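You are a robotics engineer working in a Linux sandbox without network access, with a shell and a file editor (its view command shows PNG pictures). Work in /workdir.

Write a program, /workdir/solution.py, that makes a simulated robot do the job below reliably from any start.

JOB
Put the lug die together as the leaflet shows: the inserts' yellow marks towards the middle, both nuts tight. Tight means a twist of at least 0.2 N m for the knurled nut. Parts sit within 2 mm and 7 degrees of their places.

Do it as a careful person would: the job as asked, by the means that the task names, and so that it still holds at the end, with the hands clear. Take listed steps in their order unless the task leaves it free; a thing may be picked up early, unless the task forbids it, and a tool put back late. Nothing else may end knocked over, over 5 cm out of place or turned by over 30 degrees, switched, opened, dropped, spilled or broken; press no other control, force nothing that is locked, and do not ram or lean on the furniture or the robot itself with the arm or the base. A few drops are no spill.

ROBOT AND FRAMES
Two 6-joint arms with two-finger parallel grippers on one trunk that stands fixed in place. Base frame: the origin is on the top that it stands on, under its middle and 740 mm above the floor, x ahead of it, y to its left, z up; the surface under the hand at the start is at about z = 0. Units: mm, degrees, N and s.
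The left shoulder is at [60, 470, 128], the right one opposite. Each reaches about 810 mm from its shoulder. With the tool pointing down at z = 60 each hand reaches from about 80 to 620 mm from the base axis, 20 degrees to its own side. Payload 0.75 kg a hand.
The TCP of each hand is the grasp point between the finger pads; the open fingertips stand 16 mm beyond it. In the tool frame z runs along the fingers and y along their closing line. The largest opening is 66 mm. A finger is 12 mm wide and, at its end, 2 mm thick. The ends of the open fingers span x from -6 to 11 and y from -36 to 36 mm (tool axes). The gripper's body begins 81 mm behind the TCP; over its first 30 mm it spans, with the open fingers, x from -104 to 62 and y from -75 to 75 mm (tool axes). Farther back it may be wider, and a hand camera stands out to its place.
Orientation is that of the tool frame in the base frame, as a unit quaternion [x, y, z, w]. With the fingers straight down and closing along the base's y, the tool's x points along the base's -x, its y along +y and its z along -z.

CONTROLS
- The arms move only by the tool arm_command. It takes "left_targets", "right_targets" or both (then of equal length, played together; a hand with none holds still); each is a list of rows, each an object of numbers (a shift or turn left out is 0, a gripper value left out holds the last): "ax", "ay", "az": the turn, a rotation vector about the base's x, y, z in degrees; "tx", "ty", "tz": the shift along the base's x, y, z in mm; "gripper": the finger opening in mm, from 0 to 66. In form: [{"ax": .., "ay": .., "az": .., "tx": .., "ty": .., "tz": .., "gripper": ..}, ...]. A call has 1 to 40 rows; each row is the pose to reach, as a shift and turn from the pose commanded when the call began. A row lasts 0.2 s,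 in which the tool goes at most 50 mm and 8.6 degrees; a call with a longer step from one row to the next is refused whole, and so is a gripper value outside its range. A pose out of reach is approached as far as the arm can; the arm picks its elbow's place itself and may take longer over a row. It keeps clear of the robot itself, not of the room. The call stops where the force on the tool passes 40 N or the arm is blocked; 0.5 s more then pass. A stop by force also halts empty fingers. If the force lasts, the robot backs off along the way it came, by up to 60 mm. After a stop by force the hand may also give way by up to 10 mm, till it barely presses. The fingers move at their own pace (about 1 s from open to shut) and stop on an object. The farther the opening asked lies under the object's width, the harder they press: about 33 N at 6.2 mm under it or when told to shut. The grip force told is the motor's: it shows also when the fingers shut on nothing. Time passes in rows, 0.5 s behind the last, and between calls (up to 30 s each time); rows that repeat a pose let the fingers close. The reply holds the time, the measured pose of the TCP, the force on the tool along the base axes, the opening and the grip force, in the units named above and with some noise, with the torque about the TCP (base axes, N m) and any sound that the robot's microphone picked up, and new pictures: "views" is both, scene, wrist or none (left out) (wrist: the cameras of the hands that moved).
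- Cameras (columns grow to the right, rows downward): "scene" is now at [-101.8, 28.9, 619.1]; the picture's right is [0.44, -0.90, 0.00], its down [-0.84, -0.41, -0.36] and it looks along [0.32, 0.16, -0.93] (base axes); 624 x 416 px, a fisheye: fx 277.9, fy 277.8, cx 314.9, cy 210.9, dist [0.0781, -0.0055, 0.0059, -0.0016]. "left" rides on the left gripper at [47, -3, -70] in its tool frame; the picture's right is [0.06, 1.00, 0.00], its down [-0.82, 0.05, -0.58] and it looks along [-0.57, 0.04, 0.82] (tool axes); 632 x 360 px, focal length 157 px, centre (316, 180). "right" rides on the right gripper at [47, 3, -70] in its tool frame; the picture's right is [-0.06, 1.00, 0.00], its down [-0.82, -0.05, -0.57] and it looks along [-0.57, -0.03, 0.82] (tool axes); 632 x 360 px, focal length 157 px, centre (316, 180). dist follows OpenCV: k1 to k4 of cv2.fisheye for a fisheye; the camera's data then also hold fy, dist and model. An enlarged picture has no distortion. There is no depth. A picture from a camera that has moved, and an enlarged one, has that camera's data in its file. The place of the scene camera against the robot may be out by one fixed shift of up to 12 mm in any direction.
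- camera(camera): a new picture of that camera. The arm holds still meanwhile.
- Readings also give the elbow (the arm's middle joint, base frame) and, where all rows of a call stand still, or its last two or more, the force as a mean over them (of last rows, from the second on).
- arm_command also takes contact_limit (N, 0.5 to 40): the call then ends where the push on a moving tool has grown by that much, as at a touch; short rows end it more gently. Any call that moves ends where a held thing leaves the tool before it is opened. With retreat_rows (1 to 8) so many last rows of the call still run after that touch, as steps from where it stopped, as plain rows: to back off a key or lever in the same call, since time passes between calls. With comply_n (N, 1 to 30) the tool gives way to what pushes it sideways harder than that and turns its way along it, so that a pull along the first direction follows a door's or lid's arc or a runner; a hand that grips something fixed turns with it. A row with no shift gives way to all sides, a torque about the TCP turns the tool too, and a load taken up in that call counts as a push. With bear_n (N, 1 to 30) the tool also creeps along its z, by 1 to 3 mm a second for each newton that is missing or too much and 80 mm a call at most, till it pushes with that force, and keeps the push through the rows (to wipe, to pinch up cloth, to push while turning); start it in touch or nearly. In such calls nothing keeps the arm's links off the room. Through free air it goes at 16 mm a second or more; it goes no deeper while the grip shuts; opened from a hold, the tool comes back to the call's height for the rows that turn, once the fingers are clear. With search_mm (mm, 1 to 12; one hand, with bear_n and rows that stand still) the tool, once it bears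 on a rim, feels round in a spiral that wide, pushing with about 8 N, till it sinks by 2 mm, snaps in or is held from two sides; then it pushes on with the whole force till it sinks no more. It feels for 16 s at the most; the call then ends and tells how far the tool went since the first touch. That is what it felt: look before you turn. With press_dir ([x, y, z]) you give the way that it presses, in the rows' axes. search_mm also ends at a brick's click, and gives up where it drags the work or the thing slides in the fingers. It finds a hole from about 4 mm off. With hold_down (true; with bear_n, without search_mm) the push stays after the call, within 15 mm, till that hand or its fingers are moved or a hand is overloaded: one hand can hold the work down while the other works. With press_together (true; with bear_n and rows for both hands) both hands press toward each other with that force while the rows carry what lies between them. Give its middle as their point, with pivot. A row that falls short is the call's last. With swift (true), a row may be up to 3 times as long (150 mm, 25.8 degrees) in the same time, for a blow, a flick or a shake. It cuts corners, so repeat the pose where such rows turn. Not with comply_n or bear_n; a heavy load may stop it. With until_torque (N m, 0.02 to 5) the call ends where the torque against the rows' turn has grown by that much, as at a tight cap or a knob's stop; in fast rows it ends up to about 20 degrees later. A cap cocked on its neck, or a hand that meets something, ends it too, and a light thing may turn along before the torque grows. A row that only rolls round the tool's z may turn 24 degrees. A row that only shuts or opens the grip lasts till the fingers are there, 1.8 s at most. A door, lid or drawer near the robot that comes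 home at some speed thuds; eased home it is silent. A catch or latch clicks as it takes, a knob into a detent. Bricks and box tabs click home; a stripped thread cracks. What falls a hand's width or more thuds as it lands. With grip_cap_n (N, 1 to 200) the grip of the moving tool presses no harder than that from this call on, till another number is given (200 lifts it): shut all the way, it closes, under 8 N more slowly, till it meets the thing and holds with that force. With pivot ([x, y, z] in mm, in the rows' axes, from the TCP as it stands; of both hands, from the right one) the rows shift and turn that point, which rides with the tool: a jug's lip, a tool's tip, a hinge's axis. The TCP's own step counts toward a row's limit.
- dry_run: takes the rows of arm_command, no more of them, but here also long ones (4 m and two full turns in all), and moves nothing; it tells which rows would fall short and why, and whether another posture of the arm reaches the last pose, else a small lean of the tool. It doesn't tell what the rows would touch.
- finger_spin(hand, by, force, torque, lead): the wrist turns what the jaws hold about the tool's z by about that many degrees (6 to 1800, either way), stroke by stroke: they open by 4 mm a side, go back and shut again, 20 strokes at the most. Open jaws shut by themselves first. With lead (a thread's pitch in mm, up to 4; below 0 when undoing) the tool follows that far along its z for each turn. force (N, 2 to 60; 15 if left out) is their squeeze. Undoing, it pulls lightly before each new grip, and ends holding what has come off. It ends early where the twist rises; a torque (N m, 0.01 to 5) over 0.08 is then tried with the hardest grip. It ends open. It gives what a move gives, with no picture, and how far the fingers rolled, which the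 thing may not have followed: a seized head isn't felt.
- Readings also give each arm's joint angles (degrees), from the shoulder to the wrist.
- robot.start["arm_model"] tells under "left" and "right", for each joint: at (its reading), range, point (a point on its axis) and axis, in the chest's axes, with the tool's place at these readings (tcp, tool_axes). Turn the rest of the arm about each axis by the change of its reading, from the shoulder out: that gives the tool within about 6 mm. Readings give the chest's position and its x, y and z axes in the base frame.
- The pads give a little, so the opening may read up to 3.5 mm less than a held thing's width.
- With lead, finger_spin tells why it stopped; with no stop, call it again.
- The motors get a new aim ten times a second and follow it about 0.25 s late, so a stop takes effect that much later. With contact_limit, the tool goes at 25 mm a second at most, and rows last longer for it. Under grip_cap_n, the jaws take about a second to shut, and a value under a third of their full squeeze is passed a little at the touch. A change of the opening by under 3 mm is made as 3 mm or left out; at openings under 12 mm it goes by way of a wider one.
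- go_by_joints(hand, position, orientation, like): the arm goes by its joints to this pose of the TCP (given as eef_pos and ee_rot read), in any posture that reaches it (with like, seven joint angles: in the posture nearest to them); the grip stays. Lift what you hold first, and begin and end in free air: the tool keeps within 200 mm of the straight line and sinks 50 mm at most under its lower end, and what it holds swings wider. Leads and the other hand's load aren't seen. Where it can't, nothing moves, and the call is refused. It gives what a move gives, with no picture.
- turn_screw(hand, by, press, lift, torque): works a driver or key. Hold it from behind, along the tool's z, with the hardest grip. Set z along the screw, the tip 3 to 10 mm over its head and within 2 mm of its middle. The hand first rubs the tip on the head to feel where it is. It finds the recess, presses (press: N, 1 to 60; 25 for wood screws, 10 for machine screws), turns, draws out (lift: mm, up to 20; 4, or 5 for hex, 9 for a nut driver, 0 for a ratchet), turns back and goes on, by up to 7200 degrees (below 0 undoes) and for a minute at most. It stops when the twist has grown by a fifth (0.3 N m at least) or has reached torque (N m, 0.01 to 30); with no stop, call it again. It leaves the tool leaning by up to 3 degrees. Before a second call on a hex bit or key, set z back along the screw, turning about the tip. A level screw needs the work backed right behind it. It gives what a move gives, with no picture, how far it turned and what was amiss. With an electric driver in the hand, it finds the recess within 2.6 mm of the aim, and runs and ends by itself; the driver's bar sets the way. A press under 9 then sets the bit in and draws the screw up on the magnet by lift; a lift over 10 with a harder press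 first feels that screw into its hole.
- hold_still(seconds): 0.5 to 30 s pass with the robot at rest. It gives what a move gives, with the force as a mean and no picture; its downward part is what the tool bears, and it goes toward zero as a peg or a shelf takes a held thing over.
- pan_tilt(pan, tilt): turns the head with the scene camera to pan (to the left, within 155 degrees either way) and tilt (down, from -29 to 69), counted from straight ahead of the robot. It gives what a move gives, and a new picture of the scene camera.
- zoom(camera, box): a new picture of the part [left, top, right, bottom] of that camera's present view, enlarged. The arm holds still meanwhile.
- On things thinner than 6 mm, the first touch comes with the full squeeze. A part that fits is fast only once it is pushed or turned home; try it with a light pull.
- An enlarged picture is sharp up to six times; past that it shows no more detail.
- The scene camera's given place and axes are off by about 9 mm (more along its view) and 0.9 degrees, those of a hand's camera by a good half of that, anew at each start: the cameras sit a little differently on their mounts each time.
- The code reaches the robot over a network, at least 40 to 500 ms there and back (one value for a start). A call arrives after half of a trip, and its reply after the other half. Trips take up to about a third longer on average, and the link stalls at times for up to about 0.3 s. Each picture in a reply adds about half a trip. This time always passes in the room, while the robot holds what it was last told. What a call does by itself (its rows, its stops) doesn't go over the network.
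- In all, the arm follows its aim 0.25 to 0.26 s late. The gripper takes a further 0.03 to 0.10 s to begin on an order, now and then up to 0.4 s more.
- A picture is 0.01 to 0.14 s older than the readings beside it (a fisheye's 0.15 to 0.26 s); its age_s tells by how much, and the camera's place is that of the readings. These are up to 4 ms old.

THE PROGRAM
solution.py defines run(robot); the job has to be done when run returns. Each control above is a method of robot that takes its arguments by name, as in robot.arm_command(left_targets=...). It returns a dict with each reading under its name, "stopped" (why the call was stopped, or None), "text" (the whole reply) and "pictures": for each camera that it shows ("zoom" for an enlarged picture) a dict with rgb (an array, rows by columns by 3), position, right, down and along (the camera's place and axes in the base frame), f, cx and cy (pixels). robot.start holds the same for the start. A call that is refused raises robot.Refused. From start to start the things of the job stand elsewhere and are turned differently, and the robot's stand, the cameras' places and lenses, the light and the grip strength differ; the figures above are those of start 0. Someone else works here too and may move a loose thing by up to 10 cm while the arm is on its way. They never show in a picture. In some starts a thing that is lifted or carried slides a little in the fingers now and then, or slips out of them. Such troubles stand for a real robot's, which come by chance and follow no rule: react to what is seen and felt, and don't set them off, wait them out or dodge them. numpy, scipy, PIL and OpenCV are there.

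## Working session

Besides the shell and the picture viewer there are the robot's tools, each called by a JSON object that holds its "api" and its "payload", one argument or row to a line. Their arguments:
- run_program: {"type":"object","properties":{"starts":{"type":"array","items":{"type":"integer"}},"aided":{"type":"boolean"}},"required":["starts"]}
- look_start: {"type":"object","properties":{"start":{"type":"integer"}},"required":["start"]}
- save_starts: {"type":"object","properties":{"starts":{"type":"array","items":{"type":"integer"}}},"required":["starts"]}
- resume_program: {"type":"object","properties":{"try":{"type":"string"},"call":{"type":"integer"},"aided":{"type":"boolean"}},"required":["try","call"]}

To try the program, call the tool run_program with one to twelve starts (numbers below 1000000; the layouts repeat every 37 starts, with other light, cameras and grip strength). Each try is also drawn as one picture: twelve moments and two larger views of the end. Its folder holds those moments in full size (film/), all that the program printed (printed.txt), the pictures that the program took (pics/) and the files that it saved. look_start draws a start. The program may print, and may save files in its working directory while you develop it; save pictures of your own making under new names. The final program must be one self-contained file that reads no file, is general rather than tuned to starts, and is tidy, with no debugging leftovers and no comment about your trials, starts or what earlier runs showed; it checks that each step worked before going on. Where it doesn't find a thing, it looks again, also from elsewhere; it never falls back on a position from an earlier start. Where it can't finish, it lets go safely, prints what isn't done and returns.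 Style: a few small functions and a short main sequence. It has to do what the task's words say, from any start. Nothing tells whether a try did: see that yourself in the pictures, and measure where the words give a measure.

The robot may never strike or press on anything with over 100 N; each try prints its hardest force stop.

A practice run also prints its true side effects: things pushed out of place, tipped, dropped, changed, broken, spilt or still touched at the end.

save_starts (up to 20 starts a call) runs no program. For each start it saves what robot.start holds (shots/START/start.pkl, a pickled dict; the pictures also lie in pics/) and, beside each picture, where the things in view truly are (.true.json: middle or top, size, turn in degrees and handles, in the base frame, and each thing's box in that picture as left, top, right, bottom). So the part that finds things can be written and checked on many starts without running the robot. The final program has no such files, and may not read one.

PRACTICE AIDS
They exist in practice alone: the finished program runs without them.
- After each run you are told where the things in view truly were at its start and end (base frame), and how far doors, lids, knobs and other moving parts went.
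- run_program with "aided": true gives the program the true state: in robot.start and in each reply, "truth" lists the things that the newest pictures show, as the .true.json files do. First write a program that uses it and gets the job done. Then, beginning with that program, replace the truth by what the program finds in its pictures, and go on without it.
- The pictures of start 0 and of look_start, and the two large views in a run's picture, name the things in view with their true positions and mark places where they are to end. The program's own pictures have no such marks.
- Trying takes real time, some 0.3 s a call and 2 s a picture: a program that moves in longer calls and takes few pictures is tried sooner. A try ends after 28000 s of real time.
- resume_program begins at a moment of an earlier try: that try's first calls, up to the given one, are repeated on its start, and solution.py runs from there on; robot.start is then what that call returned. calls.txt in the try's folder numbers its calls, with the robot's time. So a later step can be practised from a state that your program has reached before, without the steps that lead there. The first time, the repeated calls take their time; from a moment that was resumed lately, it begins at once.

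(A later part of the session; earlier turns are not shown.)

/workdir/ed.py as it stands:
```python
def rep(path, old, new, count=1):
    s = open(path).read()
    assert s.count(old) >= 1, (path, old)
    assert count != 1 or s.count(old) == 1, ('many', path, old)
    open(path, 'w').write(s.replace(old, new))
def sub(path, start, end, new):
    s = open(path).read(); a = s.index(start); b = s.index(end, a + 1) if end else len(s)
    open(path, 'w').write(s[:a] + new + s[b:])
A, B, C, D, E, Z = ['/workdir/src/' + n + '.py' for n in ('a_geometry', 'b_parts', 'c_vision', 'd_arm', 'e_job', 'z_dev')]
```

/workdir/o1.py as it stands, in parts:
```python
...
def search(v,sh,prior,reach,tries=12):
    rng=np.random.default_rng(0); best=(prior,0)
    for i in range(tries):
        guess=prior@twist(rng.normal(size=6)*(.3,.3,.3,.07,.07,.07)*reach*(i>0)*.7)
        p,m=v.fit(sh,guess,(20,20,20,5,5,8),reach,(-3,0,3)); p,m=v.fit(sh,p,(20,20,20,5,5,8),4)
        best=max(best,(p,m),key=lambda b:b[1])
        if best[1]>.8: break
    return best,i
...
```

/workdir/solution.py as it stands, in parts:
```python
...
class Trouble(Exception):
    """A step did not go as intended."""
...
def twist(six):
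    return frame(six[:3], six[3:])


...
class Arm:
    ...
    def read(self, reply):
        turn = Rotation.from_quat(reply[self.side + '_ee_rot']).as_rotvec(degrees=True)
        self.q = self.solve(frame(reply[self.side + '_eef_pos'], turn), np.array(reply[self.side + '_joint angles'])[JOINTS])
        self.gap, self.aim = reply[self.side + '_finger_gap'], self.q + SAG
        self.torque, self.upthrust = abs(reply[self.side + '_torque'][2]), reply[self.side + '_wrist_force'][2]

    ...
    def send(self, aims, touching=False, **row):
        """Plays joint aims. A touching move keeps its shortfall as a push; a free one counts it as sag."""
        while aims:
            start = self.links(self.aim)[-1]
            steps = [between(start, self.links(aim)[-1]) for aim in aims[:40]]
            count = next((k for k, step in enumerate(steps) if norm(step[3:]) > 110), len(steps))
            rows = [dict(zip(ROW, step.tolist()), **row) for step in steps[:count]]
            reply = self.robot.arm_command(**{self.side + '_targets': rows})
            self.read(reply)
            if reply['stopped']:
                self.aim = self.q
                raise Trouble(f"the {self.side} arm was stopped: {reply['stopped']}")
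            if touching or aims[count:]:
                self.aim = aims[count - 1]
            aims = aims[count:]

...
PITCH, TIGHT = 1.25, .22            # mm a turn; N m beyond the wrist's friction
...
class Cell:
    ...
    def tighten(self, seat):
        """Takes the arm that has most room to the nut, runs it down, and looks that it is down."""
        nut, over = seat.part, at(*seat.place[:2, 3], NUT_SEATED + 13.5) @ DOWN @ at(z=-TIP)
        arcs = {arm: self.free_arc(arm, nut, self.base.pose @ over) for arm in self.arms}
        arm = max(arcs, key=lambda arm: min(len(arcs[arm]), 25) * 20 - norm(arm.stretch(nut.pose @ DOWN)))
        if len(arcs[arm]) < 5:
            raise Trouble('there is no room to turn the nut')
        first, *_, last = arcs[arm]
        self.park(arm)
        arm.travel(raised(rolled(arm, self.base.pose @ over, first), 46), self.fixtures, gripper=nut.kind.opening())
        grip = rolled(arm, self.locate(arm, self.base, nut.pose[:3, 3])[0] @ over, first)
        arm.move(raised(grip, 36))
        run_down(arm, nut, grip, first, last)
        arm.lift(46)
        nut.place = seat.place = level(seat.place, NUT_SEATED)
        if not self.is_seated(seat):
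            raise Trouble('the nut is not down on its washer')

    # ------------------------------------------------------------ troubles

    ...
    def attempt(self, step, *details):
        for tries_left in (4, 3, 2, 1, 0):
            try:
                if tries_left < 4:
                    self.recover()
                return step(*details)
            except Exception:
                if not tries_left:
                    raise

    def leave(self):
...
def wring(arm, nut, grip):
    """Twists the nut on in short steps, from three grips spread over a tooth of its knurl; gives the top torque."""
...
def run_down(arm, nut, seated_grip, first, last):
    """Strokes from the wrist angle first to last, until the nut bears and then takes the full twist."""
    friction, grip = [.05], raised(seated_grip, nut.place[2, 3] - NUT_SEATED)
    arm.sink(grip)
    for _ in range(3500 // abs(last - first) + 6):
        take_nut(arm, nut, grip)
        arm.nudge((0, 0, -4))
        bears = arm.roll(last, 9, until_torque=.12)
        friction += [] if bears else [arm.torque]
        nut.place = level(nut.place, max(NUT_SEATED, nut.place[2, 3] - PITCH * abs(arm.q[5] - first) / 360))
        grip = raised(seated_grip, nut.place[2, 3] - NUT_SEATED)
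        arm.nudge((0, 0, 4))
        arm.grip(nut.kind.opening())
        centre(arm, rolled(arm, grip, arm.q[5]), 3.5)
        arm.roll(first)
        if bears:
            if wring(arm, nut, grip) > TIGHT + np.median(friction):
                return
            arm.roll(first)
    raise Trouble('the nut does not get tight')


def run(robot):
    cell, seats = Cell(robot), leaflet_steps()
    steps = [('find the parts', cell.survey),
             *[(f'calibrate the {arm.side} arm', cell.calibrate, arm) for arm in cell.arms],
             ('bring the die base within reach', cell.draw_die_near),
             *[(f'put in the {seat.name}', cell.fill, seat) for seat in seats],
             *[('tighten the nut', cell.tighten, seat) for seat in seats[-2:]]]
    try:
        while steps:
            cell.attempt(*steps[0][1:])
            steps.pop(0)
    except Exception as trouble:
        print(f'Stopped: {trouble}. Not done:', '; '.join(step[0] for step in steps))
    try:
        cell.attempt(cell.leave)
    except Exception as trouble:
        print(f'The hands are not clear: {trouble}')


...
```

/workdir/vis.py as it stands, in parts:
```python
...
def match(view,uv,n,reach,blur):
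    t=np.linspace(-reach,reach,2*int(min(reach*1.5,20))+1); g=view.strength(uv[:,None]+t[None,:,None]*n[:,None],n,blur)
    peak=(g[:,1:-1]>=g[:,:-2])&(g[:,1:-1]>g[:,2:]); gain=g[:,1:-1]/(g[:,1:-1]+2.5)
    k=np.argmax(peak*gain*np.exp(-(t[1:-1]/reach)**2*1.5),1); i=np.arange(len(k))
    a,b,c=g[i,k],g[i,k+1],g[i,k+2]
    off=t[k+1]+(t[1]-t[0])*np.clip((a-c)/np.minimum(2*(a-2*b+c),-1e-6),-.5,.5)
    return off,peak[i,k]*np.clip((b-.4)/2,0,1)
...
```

```bash
cd /workdir; for s in 20 94; do grep "pulled\|towed\|TROUBLE\|!!" runs/043_start$s/dev.txt | cut -c1-170 | head -30; done; python3 - <<'E'
from ed import *
rep(E, '''            except Exception:
                if not tries_left:
                    raise
''', '''            except Exception as trouble:
                if not tries_left:
                    raise
                print(f'Trying again: {trouble}')
''')
rep(E, '''    """Strokes from the wrist angle first to last, until the nut bears and then takes the full twist."""''', '''    """Strokes from the wrist angle first to last, until the nut bears and takes the full twist; gives that twist."""''')
rep(E, '''            if wring(arm, nut, grip) > TIGHT + np.median(friction):
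                return
''', '''            torque = wring(arm, nut, grip) - np.median(friction)
            if torque > TIGHT:
                return torque
''')
rep(E, "        run_down(arm, nut, grip, first, last)\n", "        torque = run_down(arm, nut, grip, first, last)\n")
rep(E, '''            raise Trouble('the nut is not down on its washer')
''', '''            raise Trouble('the nut is not down on its washer')
        print(f'A nut is tight at {torque:.2f} N m')
''')
E
cat > fin.sh <<'E'
#!/bin/bash
cd /workdir; cat src/[a-e]_*.py | python3 -c "import sys; print(sys.stdin.read().rstrip())" > solution.py; python3 -c "import ast;ast.parse(open('solution.py').read())" && wc -l solution.py
E
chmod +x fin.sh; ./fin.sh; cp -r src src_044; tail -25 solution.py; grep -n -B3 "^# -------------" solution.py | head -60
```

```text
[124]   pulled [113.58 117.45  37.77] [-1.7, 16.7, -12.2]
[128]   towed [114.11 180.28 -94.15]
[147]   pulled [119.77  58.4   38.08] [-1.8, 20.6, -7.7]
[152]   towed [117.65 121.54 -91.46]
[173]   pulled [121.15  -1.19  37.09] [-2.6, 24.1, -6.9]
[177]   towed [122.69  61.75 -89.38]
[202]   pulled [115.37 -45.47  37.89] [0.9, 24.0, -5.1]
[206]   towed [120.34  16.61 -90.55]
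[125]   pulled [113.11 117.89  37.05] [-1.8, 16.8, -11.5]
[129]   towed [113.42 180.44 -93.48]
[149]   pulled [120.98  58.96  36.79] [-3.0, 20.4, -7.7]
[153]   towed [117.92 121.15 -90.54]
[173]   pulled [118.62  -1.27  36.33] [-1.0, 24.2, -6.0]
[177]   towed [121.16  61.66 -89.54]
[202]   pulled [118.44 -45.69  36.77] [0.3, 21.0, -6.1]
[206]   towed [121.31  15.86 -89.25]
1512 solution.py
        if bears:
            torque = wring(arm, nut, grip) - np.median(friction)
            if torque > TIGHT:
                return torque
            arm.roll(first)
    raise Trouble('the nut does not get tight')


def run(robot):
    cell, seats = Cell(robot), leaflet_steps()
    steps = [('find the parts', cell.survey),
             *[(f'calibrate the {arm.side} arm', cell.calibrate, arm) for arm in cell.arms],
             ('bring the die base within reach', cell.draw_die_near),
             *[(f'put in the {seat.name}', cell.fill, seat) for seat in seats],
             *[('tighten the nut', cell.tighten, seat) for seat in seats[-2:]]]
    try:
        while steps:
            cell.attempt(*steps[0][1:])
            steps.pop(0)
    except Exception as trouble:
        print(f'Stopped: {trouble}. Not done:', '; '.join(step[0] for step in steps))
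    try:
        cell.attempt(cell.leave)
    except Exception as trouble:
        print(f'The hands are not clear: {trouble}')
19-    """A step did not go as intended."""
20-
21-
22:# ---------------------------------------------------------------- poses
--
71-DOWN = frame(turn=(0, 180, 0))
72-
73-
74:# ---------------------------------------------------------------- shapes
--
188-OPEN_HAND = PALM + fingers(66)
189-
190-
191:# ---------------------------------------------------------------- the parts
--
314-        return sum((Shape(solids=shape.solids) if name == 'runner block' else shape for name, shape in shapes), self.kind.shape)
315-
316-
317:# ---------------------------------------------------------------- fitting shapes to pictures
--
420-        return best
421-
422-
423:# ---------------------------------------------------------------- mapping the table with the head camera
--
573-    return things
574-
575-
576:# ---------------------------------------------------------------- an arm
--
878-        return slope @ slope.T
879-
880-
881:# ---------------------------------------------------------------- the job
```

{"api": "run_program", "payload": {
  "starts": [25,26,27,28,29,30,31,32,33,34,35,36]
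}}

```text
start 25: the program ran to its end; ended at 2036 s after 1225 calls; force stops 0; side effects: none; picture: runs/044_start25/film.png
truly, at the start (base frame, mm): die base middle [221.0, -15.0, 43.0], turned -87.0 degrees; spacer rail middle [253.0, 130.0, 17.0], turned 35.0 degrees; spacer rail middle [290.0, 315.0, 17.0], turned 128.0 degrees; ejector plate middle [60.0, 240.0, 5.0], turned 91.0 degrees; ejector pin middle [227.0, -195.0, 32.0], turned -119.0 degrees; ejector pin middle [211.0, -224.0, 32.0], turned -119.0 degrees; ejector pin middle [195.0, -253.0, 32.0], turned -119.0 degrees; ejector pin middle [179.0, -282.0, 32.0], turned -119.0 degrees; return spring middle [408.0, -177.0, 12.0], turned -134.0 degrees; return spring middle [368.0, -115.0, 12.0], turned 90.0 degrees; holder plate middle [376.0, 118.0, 7.0], turned 74.0 degrees; runner block middle [525.0, 330.0, 8.0], turned -133.0 degrees; cavity insert middle [408.0, 239.0, 8.0], turned 24.0 degrees; cavity insert middle [81.0, 36.0, 8.0], turned 27.0 degrees; sprue cone middle [294.0, -53.0, 15.0], turned -61.0 degrees; washer middle [347.0, -216.0, 15.0], turned -120.0 degrees
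truly, at the end (base frame, mm): die base middle [220.0, -15.0, 43.0], turned -87.0 degrees; spacer rail middle [224.0, -77.0, 35.0], turned 93.0 degrees; spacer rail middle [216.0, 48.0, 35.0], turned 94.0 degrees; ejector plate middle [220.0, -15.0, 23.0], turned 93.0 degrees; ejector pin middle [206.0, 11.0, 47.0], turned -132.0 degrees; ejector pin middle [232.0, 13.0, 47.0], turned 140.0 degrees; ejector pin middle [209.0, -42.0, 47.0], turned -42.0 degrees; ejector pin middle [235.0, -41.0, 47.0], turned -146.0 degrees; return spring middle [222.0, -56.0, 40.0], turned -86.0 degrees; return spring middle [218.0, 26.0, 40.0], turned 128.0 degrees; holder plate middle [220.0, -14.0, 59.0], turned 93.0 degrees; runner block middle [220.0, -15.0, 67.0], turned -87.0 degrees; cavity insert middle [219.0, 13.0, 67.0], turned -87.0 degrees; cavity insert middle [221.0, -41.0, 67.0], turned 94.0 degrees; core pin middle [217.0, -42.0, 75.0], turned -102.0 degrees; core pin middle [224.0, 13.0, 75.0], turned -57.0 degrees
A nut is tight at 0.46 N m
A nut is tight at 0.37 N m

start 26: the program ran to its end; ended at 1844 s after 1187 calls; force stops 0; side effects: none; picture: runs/044_start26/film.png
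truly, at the start (base frame, mm): die base middle [220.0, -26.0, 43.0], turned -88.0 degrees; spacer rail middle [303.0, 145.0, 17.0], turned 67.0 degrees; spacer rail middle [232.0, 198.0, 17.0], turned 149.0 degrees; ejector plate middle [468.0, 353.0, 5.0], turned -142.0 degrees; ejector pin middle [245.0, -248.0, 32.0], turned -99.0 degrees; ejector pin middle [240.0, -280.0, 32.0], turned -99.0 degrees; ejector pin middle [235.0, -313.0, 32.0], turned -99.0 degrees; ejector pin middle [230.0, -345.0, 32.0], turned -99.0 degrees; return spring middle [286.0, 218.0, 12.0], turned 147.0 degrees; return spring middle [394.0, -406.0, 12.0], turned 28.0 degrees; holder plate middle [328.0, -8.0, 7.0], turned -73.0 degrees; runner block middle [344.0, 247.0, 8.0], turned -43.0 degrees; cavity insert middle [450.0, 202.0, 8.0], turned -42.0 degrees; cavity insert middle [68.0, 109.0, 8.0], turned 157.0 degrees; sprue cone middle [317.0, -163.0, 15.0], turned -84.0 degrees; washer middle [355.0, -217.0, 15.0], turned -103.0 degrees
truly, at the end (base frame, mm): die base middle [220.0, -27.0, 43.0], turned -88.0 degrees; spacer rail middle [222.0, -90.0, 35.0], turned 92.0 degrees; spacer rail middle [218.0, 37.0, 35.0], turned 92.0 degrees; ejector plate middle [220.0, -26.0, 23.0], turned 92.0 degrees; ejector pin middle [207.0, -1.0, 47.0], turned -89.0 degrees; ejector pin middle [233.0, 0.0, 47.0], turned -178.0 degrees; ejector pin middle [208.0, -54.0, 47.0], turned -14.0 degrees; ejector pin middle [234.0, -53.0, 47.0], turned -103.0 degrees; return spring middle [220.0, 14.0, 40.0], turned -66.0 degrees; return spring middle [222.0, -67.0, 40.0], turned -65.0 degrees; holder plate middle [220.0, -27.0, 59.0], turned -88.0 degrees; runner block middle [221.0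, -28.0, 67.0], turned -88.0 degrees; cavity insert middle [220.0, -2.0, 67.0], turned -88.0 degrees; cavity insert middle [221.0, -54.0, 67.0], turned 92.0 degrees; core pin middle [224.0, -2.0, 75.0], turned -88.0 degrees; core pin middle [217.0, -53.0, 75.0], turned -73.0 degrees
A nut is tight at 0.49 N m
A nut is tight at 0.55 N m

start 27: the program ran to its end; ended at 1235 s after 942 calls; force stops 0; side effects: none; picture: runs/044_start27/film.png
truly, at the start (base frame, mm): die base middle [73.0, -160.0, 43.0], turned -71.0 degrees; spacer rail middle [122.0, 131.0, 17.0], turned 31.0 degrees; spacer rail middle [345.0, 46.0, 17.0], turned -167.0 degrees; ejector plate middle [322.0, 192.0, 5.0], turned -46.0 degrees; ejector pin middle [279.0, -223.0, 32.0], turned -107.0 degrees; ejector pin middle [269.0, -254.0, 32.0], turned -107.0 degrees; return spring middle [209.0, -64.0, 12.0], turned -121.0 degrees; return spring middle [124.0, -374.0, 12.0], turned 83.0 degrees; holder plate middle [364.0, 372.0, 7.0], turned 177.0 degrees; runner block middle [195.0, 201.0, 8.0], turned 79.0 degrees; cavity insert middle [256.0, -54.0, 8.0], turned -84.0 degrees; cavity insert middle [442.0, 142.0, 8.0], turned -137.0 degrees; sprue cone middle [329.0, -93.0, 15.0], turned 63.0 degrees; washer middle [365.0, -160.0, 15.0], turned -94.0 degrees; washer middle [362.0, -210.0, 15.0], turned -94.0 degrees; knurled nut middle [283.0, 94.0, 11.0], turned -148.0 degrees
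truly, at the end (base frame, mm): die base middle [74.0, -160.0, 43.0], turned -71.0 degrees; spacer rail middle [95.0, -220.0, 35.0], turned 108.0 degrees; spacer rail middle [53.0, -101.0, 35.0], turned 109.0 degrees; ejector plate middle [74.0, -161.0, 23.0], turned -71.0 degrees; return spring middle [124.0, -374.0, 12.0], turned 83.0 degrees; holder plate middle [364.0, 372.0, 7.0], turned 177.0 degrees; runner block middle [195.0, 201.0, 8.0], turned 79.0 degrees; cavity insert middle [256.0, -54.0, 8.0], turned -84.0 degrees; cavity insert middle [442.0, 142.0, 8.0], turned -137.0 degrees; core pin middle [240.0, -213.0, 17.0], turned -108.0 degrees; core pin middle [230.0, -244.0, 17.0], turned -108.0 degrees; sprue cone middle [329.0, -93.0, 15.0], turned 63.0 degrees; washer middle [365.0, -160.0, 15.0], turned -94.0 degrees; washer middle [362.0, -210.0, 15.0], turned -94.0 degrees; knurled nut middle [283.0, 94.0, 11.0], turned -148.0 degrees; knurled nut middle [384.0, -100.0, 11.0], turned -20.0 degrees
Trying again: no spring is in sight
Trying again: no spring is in sight
Trying again: no spring is in sight
Trying again: no spring is in sight
Stopped: no spring is in sight. Not done: put in the spring; put in the holder plate; put in the runner block; put in the insert; put in the insert; put in the sprue cone; put in the core pin; put in the core pin; put in the washer; put in the washer; put in the nut; put in the nut; tighten the nut; tighten the nut

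start 28: the program ran to its end; ended at 1882 s after 1244 calls; force stops 0; side effects: none; picture: runs/044_start28/film.png
truly, at the start (base frame, mm): die base middle [290.0, -29.0, 43.0], turned -68.0 degrees; spacer rail middle [405.0, 208.0, 17.0], turned 47.0 degrees; spacer rail middle [282.0, 181.0, 17.0], turned 171.0 degrees; ejector plate middle [249.0, 384.0, 5.0], turned -150.0 degrees; return spring middle [355.0, -377.0, 12.0], turned 138.0 degrees; holder plate middle [490.0, 356.0, 7.0], turned -122.0 degrees; runner block middle [14.0, 173.0, 8.0], turned -42.0 degrees; cavity insert middle [263.0, 297.0, 8.0], turned 111.0 degrees; cavity insert middle [400.0, 23.0, 8.0], turned -91.0 degrees; sprue cone middle [337.0, -183.0, 15.0], turned 99.0 degrees; washer middle [245.0, -222.0, 15.0], turned -63.0 degrees; washer middle [267.0, -266.0, 15.0], turned -63.0 degrees; knurled nut middle [454.0, -260.0, 11.0], turned -114.0 degrees; knurled nut middle [446.0, -144.0, 11.0], turned 87.0 degrees; die leaflet middle [585.0, 0.0, 133.0], turned -90.0 degrees; washer rest middle [256.0, -244.0, 8.0], turned -63.0 degrees
truly, at the end (base frame, mm): die base middle [290.0, -28.0, 43.0], turned -68.0 degrees; spacer rail middle [313.0, -87.0, 35.0], turned 112.0 degrees; spacer rail middle [267.0, 30.0, 35.0], turned 112.0 degrees; ejector plate middle [290.0, -28.0, 23.0], turned 112.0 degrees; ejector pin middle [293.0, 1.0, 47.0], turned 172.0 degrees; ejector pin middle [288.0, -58.0, 47.0], turned 157.0 degrees; ejector pin middle [312.0, -49.0, 47.0], turned -114.0 degrees; return spring middle [305.0, -65.0, 40.0], turned 53.0 degrees; holder plate middle [290.0, -29.0, 59.0], turned 112.0 degrees; runner block middle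 [291.0, -29.0, 67.0], turned -68.0 degrees; cavity insert middle [301.0, -54.0, 67.0], turned 112.0 degrees; cavity insert middle [281.0, -5.0, 67.0], turned -68.0 degrees; core pin middle [285.0, -3.0, 75.0], turned -38.0 degrees; core pin middle [296.0, -55.0, 75.0], turned -99.0 degrees; sprue cone middle [291.0, -29.0, 80.0], turned 120.0 degrees; washer middle [267.0, 30.0, 67.0], turned 174.0 degrees
A nut is tight at 0.34 N m
A nut is tight at 0.40 N m

start 29: the program ran to its end; ended at 2327 s after 1291 calls; force stops 0; side effects: none; picture: runs/044_start29/film.png
truly, at the start (base frame, mm): die base middle [224.0, -7.0, 43.0], turned -126.0 degrees; spacer rail middle [336.0, 370.0, 17.0], turned -61.0 degrees; spacer rail middle [415.0, 366.0, 17.0], turned -24.0 degrees; ejector plate middle [300.0, 182.0, 5.0], turned 82.0 degrees; ejector pin middle [219.0, -178.0, 32.0], turned -84.0 degrees; ejector pin middle [222.0, -211.0, 32.0], turned -84.0 degrees; ejector pin middle [226.0, -243.0, 32.0], turned -84.0 degrees; ejector pin middle [229.0, -276.0, 32.0], turned -84.0 degrees; return spring middle [355.0, -242.0, 12.0], turned 57.0 degrees; return spring middle [319.0, -398.0, 12.0], turned -41.0 degrees; holder plate middle [376.0, -56.0, 7.0], turned -96.0 degrees; runner block middle [119.0, 188.0, 8.0], turned 63.0 degrees; cavity insert middle [186.0, 152.0, 8.0], turned 54.0 degrees; cavity insert middle [436.0, 101.0, 8.0], turned 27.0 degrees; core pin middle [179.0, -182.0, 17.0], turned -84.0 degrees; core pin middle [182.0, -215.0, 17.0], turned -84.0 degrees
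truly, at the end (base frame, mm): die base middle [224.0, -7.0, 43.0], turned -126.0 degrees; spacer rail middle [187.0, -58.0, 35.0], turned 54.0 degrees; spacer rail middle [261.0, 44.0, 35.0], turned -126.0 degrees; ejector plate middle [224.0, -7.0, 23.0], turned 54.0 degrees; ejector pin middle [229.0, 22.0, 47.0], turned 74.0 degrees; ejector pin middle [250.0, 7.0, 47.0], turned 144.0 degrees; ejector pin middle [198.0, -21.0, 47.0], turned -63.0 degrees; ejector pin middle [219.0, -36.0, 47.0], turned -141.0 degrees; return spring middle [200.0, -40.0, 40.0], turned 78.0 degrees; return spring middle [249.0, 25.0, 40.0], turned -13.0 degrees; holder plate middle [224.0, -7.0, 59.0], turned -126.0 degrees; runner block middle [224.0, -8.0, 67.0], turned 54.0 degrees; cavity insert middle [208.0, -29.0, 67.0], turned 54.0 degrees; cavity insert middle [240.0, 15.0, 67.0], turned -126.0 degrees; core pin middle [205.0, -27.0, 75.0], turned -96.0 degrees; core pin middle [244.0, 13.0, 75.0], turned -51.0 degrees
A nut is tight at 0.49 N m
A nut is tight at 0.56 N m

start 30: the program ran to its end; ended at 2312 s after 1221 calls; force stops 0; side effects: none; picture: runs/044_start30/film.png
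truly, at the start (base frame, mm): die base middle [143.0, -48.0, 43.0], turned 106.0 degrees; spacer rail middle [50.0, 132.0, 17.0], turned 111.0 degrees; spacer rail middle [147.0, 320.0, 17.0], turned -132.0 degrees; ejector plate middle [201.0, 212.0, 5.0], turned -104.0 degrees; ejector pin middle [163.0, -264.0, 32.0], turned -71.0 degrees; ejector pin middle [174.0, -296.0, 32.0], turned -71.0 degrees; return spring middle [246.0, -379.0, 12.0], turned 171.0 degrees; holder plate middle [298.0, -59.0, 7.0], turned -86.0 degrees; runner block middle [-57.0, 199.0, 8.0], turned 44.0 degrees; cavity insert middle [324.0, 268.0, 8.0], turned 0.0 degrees; cavity insert middle [266.0, 90.0, 8.0], turned -101.0 degrees; sprue cone middle [234.0, -59.0, 15.0], turned 179.0 degrees; washer middle [239.0, -223.0, 15.0], turned -92.0 degrees; washer middle [237.0, -273.0, 15.0], turned -92.0 degrees; knurled nut middle [120.0, 131.0, 11.0], turned -79.0 degrees; knurled nut middle [296.0, -240.0, 11.0], turned 80.0 degrees
truly, at the end (base frame, mm): die base middle [144.0, -49.0, 43.0], turned 106.0 degrees; spacer rail middle [127.0, 12.0, 35.0], turned 106.0 degrees; spacer rail middle [161.0, -109.0, 35.0], turned 106.0 degrees; ejector plate middle [144.0, -49.0, 23.0], turned -74.0 degrees; ejector pin middle [124.0, -27.0, 47.0], turned -89.0 degrees; ejector pin middle [149.0, -20.0, 47.0], turned -166.0 degrees; ejector pin middle [139.0, -78.0, 47.0], turned 1.0 degrees; ejector pin middle [164.0, -71.0, 47.0], turned -76.0 degrees; holder plate middle [144.0, -49.0, 59.0], turned -74.0 degrees; runner block middle [144.0, -50.0, 67.0], turned 106.0 degrees; cavity insert middle [137.0, -24.0, 67.0], turned -74.0 degrees; cavity insert middle [151.0, -75.0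, 67.0], turned 106.0 degrees; core pin middle [146.0, -77.0, 75.0], turned -75.0 degrees; core pin middle [141.0, -23.0, 75.0], turned -74.0 degrees; sprue cone middle [144.0, -50.0, 80.0], turned -120.0 degrees; washer middle [127.0, 12.0, 67.0], turned -40.0 degrees
A nut is tight at 0.42 N m
A nut is tight at 0.49 N m

start 31: the program ran to its end; ended at 2162 s after 1223 calls; force stops 0; side effects: none; picture: runs/044_start31/film.png
truly, at the start (base frame, mm): die base middle [241.0, -2.0, 43.0], turned -86.0 degrees; spacer rail middle [345.0, 372.0, 17.0], turned -171.0 degrees; spacer rail middle [132.0, 91.0, 17.0], turned 174.0 degrees; ejector plate middle [285.0, 198.0, 5.0], turned 97.0 degrees; return spring middle [321.0, -190.0, 12.0], turned -154.0 degrees; holder plate middle [393.0, -57.0, 7.0], turned -3.0 degrees; runner block middle [357.0, 273.0, 8.0], turned 109.0 degrees; cavity insert middle [449.0, 85.0, 8.0], turned -87.0 degrees; cavity insert middle [358.0, 54.0, 8.0], turned 12.0 degrees; sprue cone middle [266.0, -353.0, 15.0], turned -27.0 degrees; washer middle [394.0, -154.0, 15.0], turned -60.0 degrees; washer middle [419.0, -197.0, 15.0], turned -60.0 degrees; knurled nut middle [448.0, -294.0, 11.0], turned -16.0 degrees; knurled nut middle [554.0, -277.0, 11.0], turned -25.0 degrees; pin stand middle [253.0, -238.0, 7.0], turned -93.0 degrees; washer rest middle [407.0, -175.0, 8.0], turned -60.0 degrees
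truly, at the end (base frame, mm): die base middle [241.0, -2.0, 43.0], turned -87.0 degrees; spacer rail middle [238.0, 60.0, 35.0], turned 93.0 degrees; spacer rail middle [245.0, -66.0, 35.0], turned 93.0 degrees; ejector plate middle [241.0, -3.0, 23.0], turned 94.0 degrees; ejector pin middle [226.0, 22.0, 47.0], turned -116.0 degrees; ejector pin middle [253.0, 24.0, 47.0], turned 168.0 degrees; ejector pin middle [230.0, -30.0, 47.0], turned -12.0 degrees; ejector pin middle [256.0, -29.0, 47.0], turned -102.0 degrees; holder plate middle [241.0, -3.0, 59.0], turned 94.0 degrees; runner block middle [241.0, -4.0, 67.0], turned 94.0 degrees; cavity insert middle [239.0, 22.0, 67.0], turned -87.0 degrees; cavity insert middle [243.0, -30.0, 67.0], turned 94.0 degrees; core pin middle [238.0, -31.0, 75.0], turned -71.0 degrees; core pin middle [244.0, 22.0, 75.0], turned -26.0 degrees; sprue cone middle [242.0, -3.0, 80.0], turned 15.0 degrees; washer middle [237.0, 60.0, 67.0], turned -28.0 degrees
Trying again: the right arm was stopped: stopped in row 6 (right hand): the held thing left the tool; the commanded pose is now the measured one
A nut is tight at 0.50 N m
A nut is tight at 0.49 N m

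start 32: the program ran to its end; ended at 2426 s after 1289 calls; force stops 0; side effects: none; picture: runs/044_start32/film.png
truly, at the start (base frame, mm): die base middle [293.0, -82.0, 43.0], turned 8.0 degrees; spacer rail middle [157.0, 245.0, 17.0], turned -134.0 degrees; spacer rail middle [233.0, 396.0, 17.0], turned -49.0 degrees; ejector plate middle [39.0, 119.0, 5.0], turned -20.0 degrees; ejector pin middle [166.0, -193.0, 32.0], turned -72.0 degrees; ejector pin middle [176.0, -225.0, 32.0], turned -72.0 degrees; ejector pin middle [186.0, -256.0, 32.0], turned -72.0 degrees; holder plate middle [276.0, 107.0, 7.0], turned -97.0 degrees; runner block middle [365.0, 101.0, 8.0], turned 53.0 degrees; cavity insert middle [311.0, 343.0, 8.0], turned 38.0 degrees; cavity insert middle [423.0, 298.0, 8.0], turned -174.0 degrees; sprue cone middle [175.0, -384.0, 15.0], turned 102.0 degrees; washer middle [377.0, -184.0, 15.0], turned -64.0 degrees; washer middle [399.0, -229.0, 15.0], turned -64.0 degrees; knurled nut middle [344.0, 224.0, 11.0], turned 114.0 degrees; knurled nut middle [388.0, -350.0, 11.0], turned 151.0 degrees
truly, at the end (base frame, mm): die base middle [293.0, -82.0, 43.0], turned 8.0 degrees; spacer rail middle [355.0, -74.0, 35.0], turned 8.0 degrees; spacer rail middle [230.0, -91.0, 35.0], turned 8.0 degrees; ejector plate middle [293.0, -82.0, 23.0], turned 8.0 degrees; ejector pin middle [320.0, -91.0, 47.0], turned -89.0 degrees; ejector pin middle [264.0, -73.0, 47.0], turned -97.0 degrees; ejector pin middle [268.0, -98.0, 47.0], turned -168.0 degrees; return spring middle [252.0, -87.0, 40.0], turned -147.0 degrees; holder plate middle [292.0, -82.0, 59.0], turned -172.0 degrees; runner block middle [291.0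, -82.0, 67.0], turned 8.0 degrees; cavity insert middle [317.0, -78.0, 67.0], turned -172.0 degrees; cavity insert middle [265.0, -85.0, 67.0], turned 8.0 degrees; core pin middle [265.0, -80.0, 75.0], turned -127.0 degrees; core pin middle [318.0, -83.0, 75.0], turned -127.0 degrees; sprue cone middle [291.0, -82.0, 80.0], turned 49.0 degrees; washer middle [230.0, -91.0, 67.0], turned -100.0 degrees
A nut is tight at 0.41 N m
A nut is tight at 0.38 N m

start 33: the program ran to its end; ended at 1895 s after 1229 calls; force stops 0; side effects: none; picture: runs/044_start33/film.png
truly, at the start (base frame, mm): die base middle [256.0, 0.0, 43.0], turned -90.0 degrees; spacer rail middle [154.0, 44.0, 17.0], turned -169.0 degrees; spacer rail middle [291.0, 374.0, 17.0], turned -87.0 degrees; ejector plate middle [378.0, 260.0, 5.0], turned -168.0 degrees; ejector pin middle [235.0, -220.0, 32.0], turned -87.0 degrees; ejector pin middle [236.0, -253.0, 32.0], turned -87.0 degrees; ejector pin middle [238.0, -286.0, 32.0], turned -87.0 degrees; ejector pin middle [240.0, -319.0, 32.0], turned -87.0 degrees; return spring middle [441.0, -29.0, 12.0], turned -46.0 degrees; holder plate middle [379.0, -39.0, 7.0], turned 91.0 degrees; runner block middle [198.0, 241.0, 8.0], turned 91.0 degrees; cavity insert middle [238.0, 145.0, 8.0], turned 11.0 degrees; cavity insert middle [344.0, 176.0, 8.0], turned 49.0 degrees; core pin middle [195.0, -222.0, 17.0], turned -87.0 degrees; core pin middle [197.0, -255.0, 17.0], turned -87.0 degrees; washer middle [367.0, -273.0, 15.0], turned -96.0 degrees
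truly, at the end (base frame, mm): die base middle [256.0, 0.0, 43.0], turned -90.0 degrees; spacer rail middle [256.0, -63.0, 35.0], turned 90.0 degrees; spacer rail middle [256.0, 63.0, 35.0], turned -90.0 degrees; ejector plate middle [257.0, 0.0, 23.0], turned 90.0 degrees; ejector pin middle [269.0, -26.0, 47.0], turned -115.0 degrees; ejector pin middle [244.0, 27.0, 47.0], turned -82.0 degrees; ejector pin middle [270.0, 27.0, 47.0], turned 165.0 degrees; ejector pin middle [244.0, -26.0, 47.0], turned -15.0 degrees; return spring middle [256.0, -40.0, 40.0], turned -3.0 degrees; holder plate middle [256.0, 1.0, 59.0], turned 90.0 degrees; runner block middle [257.0, 1.0, 67.0], turned 90.0 degrees; cavity insert middle [256.0, 27.0, 67.0], turned -90.0 degrees; cavity insert middle [257.0, -26.0, 67.0], turned 90.0 degrees; core pin middle [252.0, -26.0, 75.0], turned -75.0 degrees; core pin middle [260.0, 27.0, 75.0], turned -14.0 degrees; sprue cone middle [257.0, 0.0, 80.0], turned -90.0 degrees
Trying again: the right arm was stopped: stopped in row 10 (right hand): the held thing left the tool; the commanded pose is now the measured one
A nut is tight at 0.36 N m
A nut is tight at 0.33 N m

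start 34: the program ran to its end; ended at 646 s after 422 calls; force stops 0; side effects: none; picture: runs/044_start34/film.png
truly, at the start (base frame, mm): die base middle [259.0, -49.0, 43.0], turned -101.0 degrees; spacer rail middle [379.0, -156.0, 17.0], turned -146.0 degrees; spacer rail middle [412.0, 207.0, 17.0], turned 75.0 degrees; ejector plate middle [285.0, 213.0, 5.0], turned 104.0 degrees; ejector pin middle [217.0, -198.0, 32.0], turned -92.0 degrees; ejector pin middle [216.0, -231.0, 32.0], turned -92.0 degrees; ejector pin middle [215.0, -264.0, 32.0], turned -92.0 degrees; ejector pin middle [214.0, -297.0, 32.0], turned -92.0 degrees; return spring middle [188.0, -385.0, 12.0], turned -67.0 degrees; return spring middle [449.0, -200.0, 12.0], turned -26.0 degrees; holder plate middle [410.0, 55.0, 7.0], turned 101.0 degrees; runner block middle [210.0, 223.0, 8.0], turned -169.0 degrees; cavity insert middle [362.0, 380.0, 8.0], turned -23.0 degrees; cavity insert middle [87.0, 185.0, 8.0], turned 14.0 degrees; sprue cone middle [282.0, -304.0, 15.0], turned -49.0 degrees; washer middle [391.0, -234.0, 15.0], turned -84.0 degrees
truly, at the end (base frame, mm): die base middle [259.0, -49.0, 43.0], turned -101.0 degrees; spacer rail middle [351.0, -173.0, 11.0], turned 29.0 degrees; spacer rail middle [271.0, 13.0, 35.0], turned 79.0 degrees; ejector plate middle [285.0, 213.0, 5.0], turned 104.0 degrees; ejector pin middle [217.0, -198.0, 32.0], turned -92.0 degrees; ejector pin middle [216.0, -231.0, 32.0], turned -92.0 degrees; ejector pin middle [215.0, -264.0, 32.0], turned -92.0 degrees; ejector pin middle [214.0, -297.0, 32.0], turned -92.0 degrees; return spring middle [449.0, -200.0, 12.0], turned -26.0 degrees; holder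 plate middle [410.0, 55.0, 7.0], turned 101.0 degrees; runner block middle [210.0, 223.0, 8.0], turned -169.0 degrees; cavity insert middle [362.0, 380.0, 8.0], turned -23.0 degrees; cavity insert middle [87.0, 185.0, 8.0], turned 14.0 degrees; sprue cone middle [282.0, -304.0, 15.0], turned -49.0 degrees; washer middle [391.0, -234.0, 15.0], turned -84.0 degrees; washer middle [396.0, -284.0, 15.0], turned -84.0 degrees
Trying again: the left arm was stopped: stopped in row 7 (left hand): the held thing left the tool; the commanded pose is now the measured one
Trying again: the right arm was stopped: stopped in row 5 (right hand): the held thing left the tool; the commanded pose is now the measured one
Trying again: the rail is not where it was
Trying again: the rail is not where it was
Trying again: the rail is not where it was
Stopped: the rail is not where it was. Not done: put in the rail; put in the ejector plate; put in the ejector pin; put in the ejector pin; put in the ejector pin; put in the ejector pin; put in the spring; put in the spring; put in the holder plate; put in the runner block; put in the insert; put in the insert; put in the sprue cone; put in the core pin; put in the core pin; put in the washer; put in the washer; put in the nut; put in the nut; tighten the nut; tighten the nut

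start 35: the program ran to its end; ended at 1813 s after 1215 calls; force stops 0; side effects: none; picture: runs/044_start35/film.png
truly, at the start (base frame, mm): die base middle [209.0, -8.0, 43.0], turned -92.0 degrees; spacer rail middle [70.0, 170.0, 17.0], turned 162.0 degrees; spacer rail middle [395.0, 124.0, 17.0], turned 128.0 degrees; ejector plate middle [243.0, 401.0, 5.0], turned 21.0 degrees; return spring middle [279.0, 33.0, 12.0], turned 65.0 degrees; return spring middle [336.0, 136.0, 12.0], turned 130.0 degrees; holder plate middle [425.0, -6.0, 7.0], turned 92.0 degrees; runner block middle [163.0, 176.0, 8.0], turned 93.0 degrees; cavity insert middle [344.0, -36.0, 8.0], turned -51.0 degrees; cavity insert middle [374.0, 227.0, 8.0], turned 120.0 degrees; sprue cone middle [317.0, -340.0, 15.0], turned -175.0 degrees; washer middle [267.0, -223.0, 15.0], turned -107.0 degrees; washer middle [252.0, -271.0, 15.0], turned -107.0 degrees; knurled nut middle [318.0, -153.0, 11.0], turned 127.0 degrees; knurled nut middle [372.0, -116.0, 11.0], turned 159.0 degrees; washer rest middle [259.0, -247.0, 8.0], turned -107.0 degrees
truly, at the end (base frame, mm): die base middle [210.0, -8.0, 43.0], turned -93.0 degrees; spacer rail middle [207.0, -72.0, 35.0], turned 87.0 degrees; spacer rail middle [212.0, 55.0, 35.0], turned 87.0 degrees; ejector plate middle [210.0, -8.0, 23.0], turned -92.0 degrees; ejector pin middle [198.0, 19.0, 47.0], turned -94.0 degrees; ejector pin middle [224.0, 18.0, 47.0], turned 176.0 degrees; ejector pin middle [196.0, -34.0, 47.0], turned -18.0 degrees; ejector pin middle [222.0, -35.0, 47.0], turned -92.0 degrees; return spring middle [207.0, -49.0, 40.0], turned 65.0 degrees; return spring middle [211.0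, 32.0, 40.0], turned -131.0 degrees; holder plate middle [210.0, -8.0, 59.0], turned 88.0 degrees; runner block middle [210.0, -9.0, 67.0], turned 88.0 degrees; cavity insert middle [209.0, -35.0, 67.0], turned 88.0 degrees; cavity insert middle [211.0, 18.0, 67.0], turned -93.0 degrees; core pin middle [204.0, -35.0, 75.0], turned -77.0 degrees; core pin middle [215.0, 17.0, 75.0], turned -17.0 degrees
A nut is tight at 0.50 N m
A nut is tight at 0.48 N m

start 36: the program ran to its end; ended at 2160 s after 1186 calls; force stops 0; side effects: none; picture: runs/044_start36/film.png
truly, at the start (base frame, mm): die base middle [237.0, -27.0, 43.0], turned -93.0 degrees; spacer rail middle [436.0, 334.0, 17.0], turned 4.0 degrees; spacer rail middle [60.0, 251.0, 17.0], turned -146.0 degrees; ejector plate middle [-22.0, 136.0, 5.0], turned -120.0 degrees; ejector pin middle [201.0, -166.0, 32.0], turned -83.0 degrees; ejector pin middle [206.0, -199.0, 32.0], turned -83.0 degrees; ejector pin middle [210.0, -231.0, 32.0], turned -83.0 degrees; return spring middle [375.0, -112.0, 12.0], turned -16.0 degrees; holder plate middle [364.0, 126.0, 7.0], turned -90.0 degrees; runner block middle [286.0, 207.0, 8.0], turned -166.0 degrees; cavity insert middle [283.0, 280.0, 8.0], turned 154.0 degrees; cavity insert middle [169.0, 144.0, 8.0], turned 51.0 degrees; washer middle [307.0, -243.0, 15.0], turned -93.0 degrees; washer middle [304.0, -293.0, 15.0], turned -93.0 degrees; knurled nut middle [368.0, -208.0, 11.0], turned -165.0 degrees; knurled nut middle [233.0, -406.0, 11.0], turned 21.0 degrees
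truly, at the end (base frame, mm): die base middle [237.0, -28.0, 43.0], turned -93.0 degrees; spacer rail middle [240.0, 35.0, 35.0], turned -93.0 degrees; spacer rail middle [234.0, -91.0, 35.0], turned 88.0 degrees; ejector plate middle [237.0, -28.0, 23.0], turned -93.0 degrees; ejector pin middle [225.0, -1.0, 47.0], turned -108.0 degrees; ejector pin middle [252.0, -3.0, 47.0], turned -139.0 degrees; ejector pin middle [223.0, -54.0, 47.0], turned -18.0 degrees; ejector pin middle [249.0, -56.0, 47.0], turned -107.0 degrees; holder plate middle [237.0, -28.0, 59.0], turned 87.0 degrees; runner block middle [237.0, -28.0, 67.0], turned 88.0 degrees; cavity insert middle [238.0, -2.0, 67.0], turned -92.0 degrees; cavity insert middle [236.0, -55.0, 67.0], turned 87.0 degrees; core pin middle [242.0, -3.0, 75.0], turned -77.0 degrees; core pin middle [231.0, -55.0, 75.0], turned -78.0 degrees; sprue cone middle [236.0, -29.0, 80.0], turned 37.0 degrees; washer middle [234.0, -91.0, 67.0], turned -50.0 degrees
A nut is tight at 0.47 N m
A nut is tight at 0.37 N m
```

```bash
cd /workdir; cp solution.py final_044.py; ls runs/044_start34 runs/044_start34/pics | head -30; cat runs/044_start34/calls.txt | sed -n 150,260p | awk '{print $1,$2,$4}' | tr '\n' ';' | sed 's/arm_command/a/g'
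```

```text
runs/044_start34:
calls.txt
film
film.png
pics
printed.txt
solution.py

runs/044_start34/pics:
000_left.json
000_left.png
000_right.json
000_right.png
000_scene.json
000_scene.png
009_scene.json
009_scene.png
010_zoom.json
010_zoom.png
011_zoom.json
011_zoom.png
012_zoom.json
012_zoom.png
013_zoom.json
013_zoom.png
014_zoom.json
014_zoom.png
015_zoom.json
015_zoom.png
016_zoom.json
150 287.2 a;151 288.4 a;152 289.6 a;153 291.4 a;154 293.4 a;155 295.9 a;156 300.4 a;157 302.0 a;158 302.3 zoom;159 302.9 zoom;160 304.5 a;161 305.7 a;162 306.9 a;163 308.1 a;164 309.3 a;165 310.5 a;166 311.7 a;167 312.9 a;168 314.1 a;169 315.3 a;170 316.5 a;171 317.7 a;172 318.9 a;173 320.1 a;174 321.3 a;175 322.5 a;176 323.8 a;177 325.0 a;178 333.2 a;179 334.4 a;180 335.6 a;181 336.8 a;182 338.0 a;183 339.2 a;184 340.4 a;185 341.6 a;186 342.8 a;187 344.0 a;188 345.2 a;189 346.4 a;190 347.6 a;191 348.9 a;192 350.0 a;193 352.5 a;194 354.3 a;195 354.6 zoom;196 356.8 a;197 362.9 a;198 364.3 a;199 365.6 a;200 370.1 a;201 372.1 a;202 372.4 zoom;203 373.9 a;204 375.1 a;205 376.3 a;206 377.5 a;207 378.7 a;208 379.9 a;209 381.1 a;210 382.3 a;211 383.5 a;212 385.1 a;213 387.2 a;214 389.6 a;215 391.0 a;216 392.6 a;217 394.6 a;218 396.1 a;219 400.5 a;220 401.9 a;221 403.2 pan_tilt;222 403.6 zoom;223 404.1 zoom;224 404.5 zoom;225 404.9 zoom;226 405.4 zoom;227 405.8 zoom;228 406.2 zoom;229 406.7 zoom;230 407.1 zoom;231 407.6 zoom;232 408.1 zoom;233 408.5 zoom;234 412.8 pan_tilt;235 413.3 zoom;236 413.7 zoom;237 414.2 zoom;238 414.6 zoom;239 415.1 zoom;240 415.5 zoom;241 415.9 zoom;242 416.4 zoom;243 416.8 zoom;244 417.3 zoom;245 417.7 zoom;246 418.2 zoom;247 422.7 pan_tilt;248 423.1 zoom;249 423.6 zoom;250 424.0 zoom;251 424.5 zoom;252 424.9 zoom;253 425.4 zoom;254 425.8 zoom;255 426.3 zoom;256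 426.7 zoom;257 427.2 zoom;258 427.6 zoom;259 428.0 zoom;260 433.4 a;
```

View /workdir/runs/044_start34/film.png

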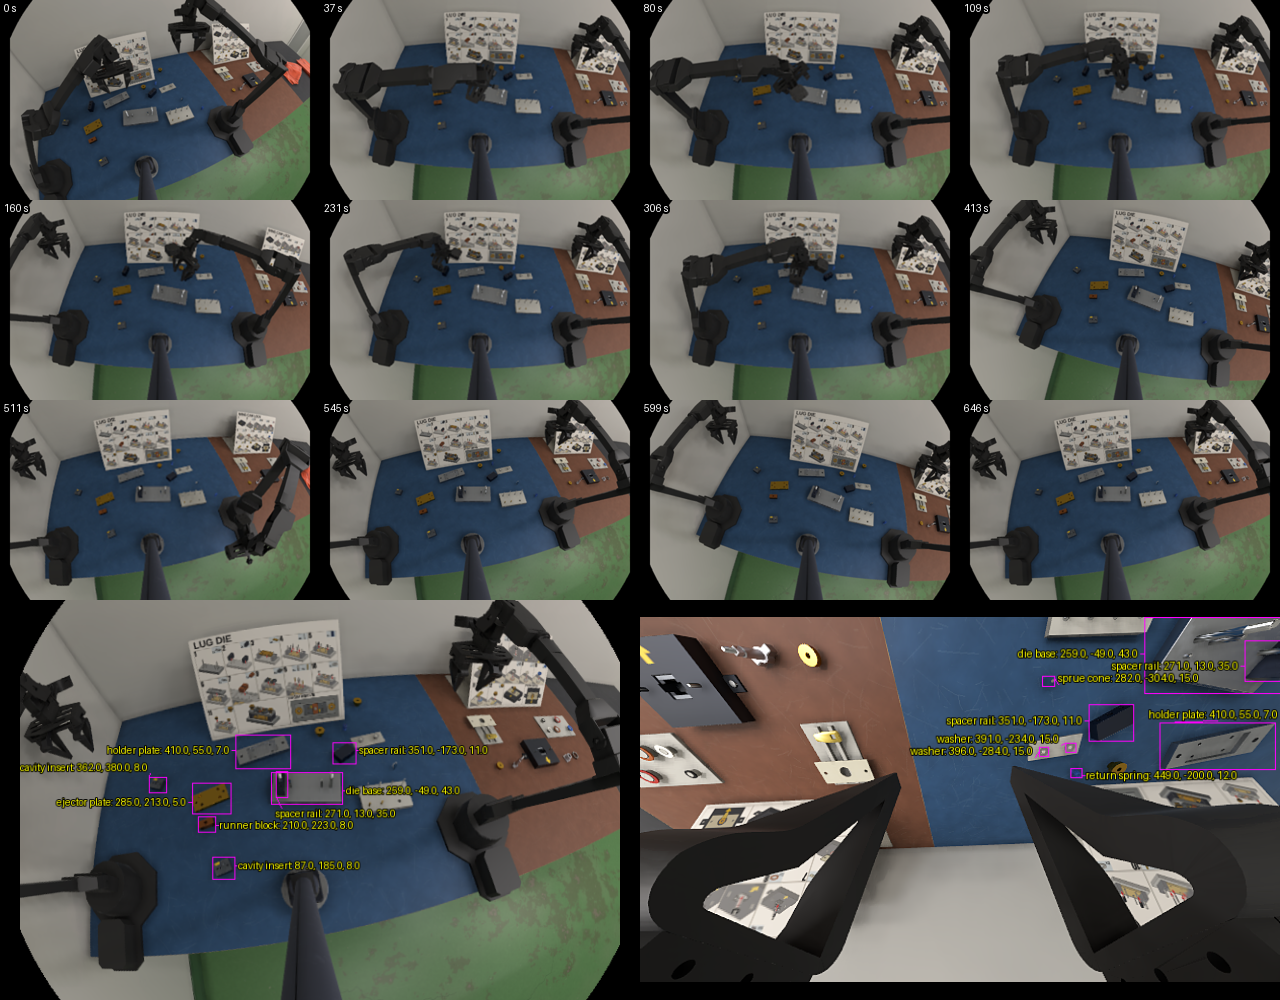

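```bash
cd /workdir; python3 - <<'E'
import glob,re,pickle
tot=0
for f in sorted(glob.glob('runs/0[23][0-9]_*/dev.txt')):
    last=None; L=open(f).read().split('\n'); npick=0; out=[]
    for i,l in enumerate(L):
        if ' PICK ' in l: last=l; npick+=1; grip=None
        m=re.match(r'\[(\d+)\]',l)
        if 'grip 0 ->' in l and last and grip is None: grip=int(m.group(1))
        if '!!' in l and 'left the tool' in l and last:
            n=int(m.group(1)); out.append(f"#{npick} {' '.join(last.split()[2:5]).split('[')[0]} +{n-(grip or 0)} row{re.search(r'row (\d+)',l).group(1)}")
    tot+=1
    if out: print(f[5:-8],npick,out)
print(tot)
E
```

```text
024_start19 11 ['#2 left rail  +1 row5']
024_start8 12 ['#3 left ejector plate +2 row4', '#4 left ejector plate +2 row6', '#12 right holder plate +21 row5']
028_start2 22 ['#11 right holder plate +2 row4']
028_start8 22 ['#4 left ejector plate +1 row6']
031_start38 20 ['#20 right nut  +98 row2', '#20 right nut  +145 row5', '#20 right nut  +212 row4', '#20 right nut  +268 row2', '#20 right nut  +320 row2']
031_start43 22 ['#3 left ejector plate +1 row6']
031_start44 20 ['#20 right nut  +248 row2', '#20 right nut  +306 row6']
031_start45 20 ['#20 right nut  +104 row2', '#20 right nut  +177 row2', '#20 right nut  +226 row6']
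031_start47 10 ['#10 right holder plate +51 row6']
032_start45 2 ['#2 right holder plate +84 row7']
032_start46 2 ['#2 right holder plate +33 row6']
032_start49 2 ['#2 right holder plate +81 row3']
033_start50 15 ['#2 left rail  +1 row6']
037_start55 22 ['#20 right nut  +1 row6']
037_start79 21 ['#10 right holder plate +1 row6']
037_start87 20 ['#10 left holder plate +95 row6']
78
```

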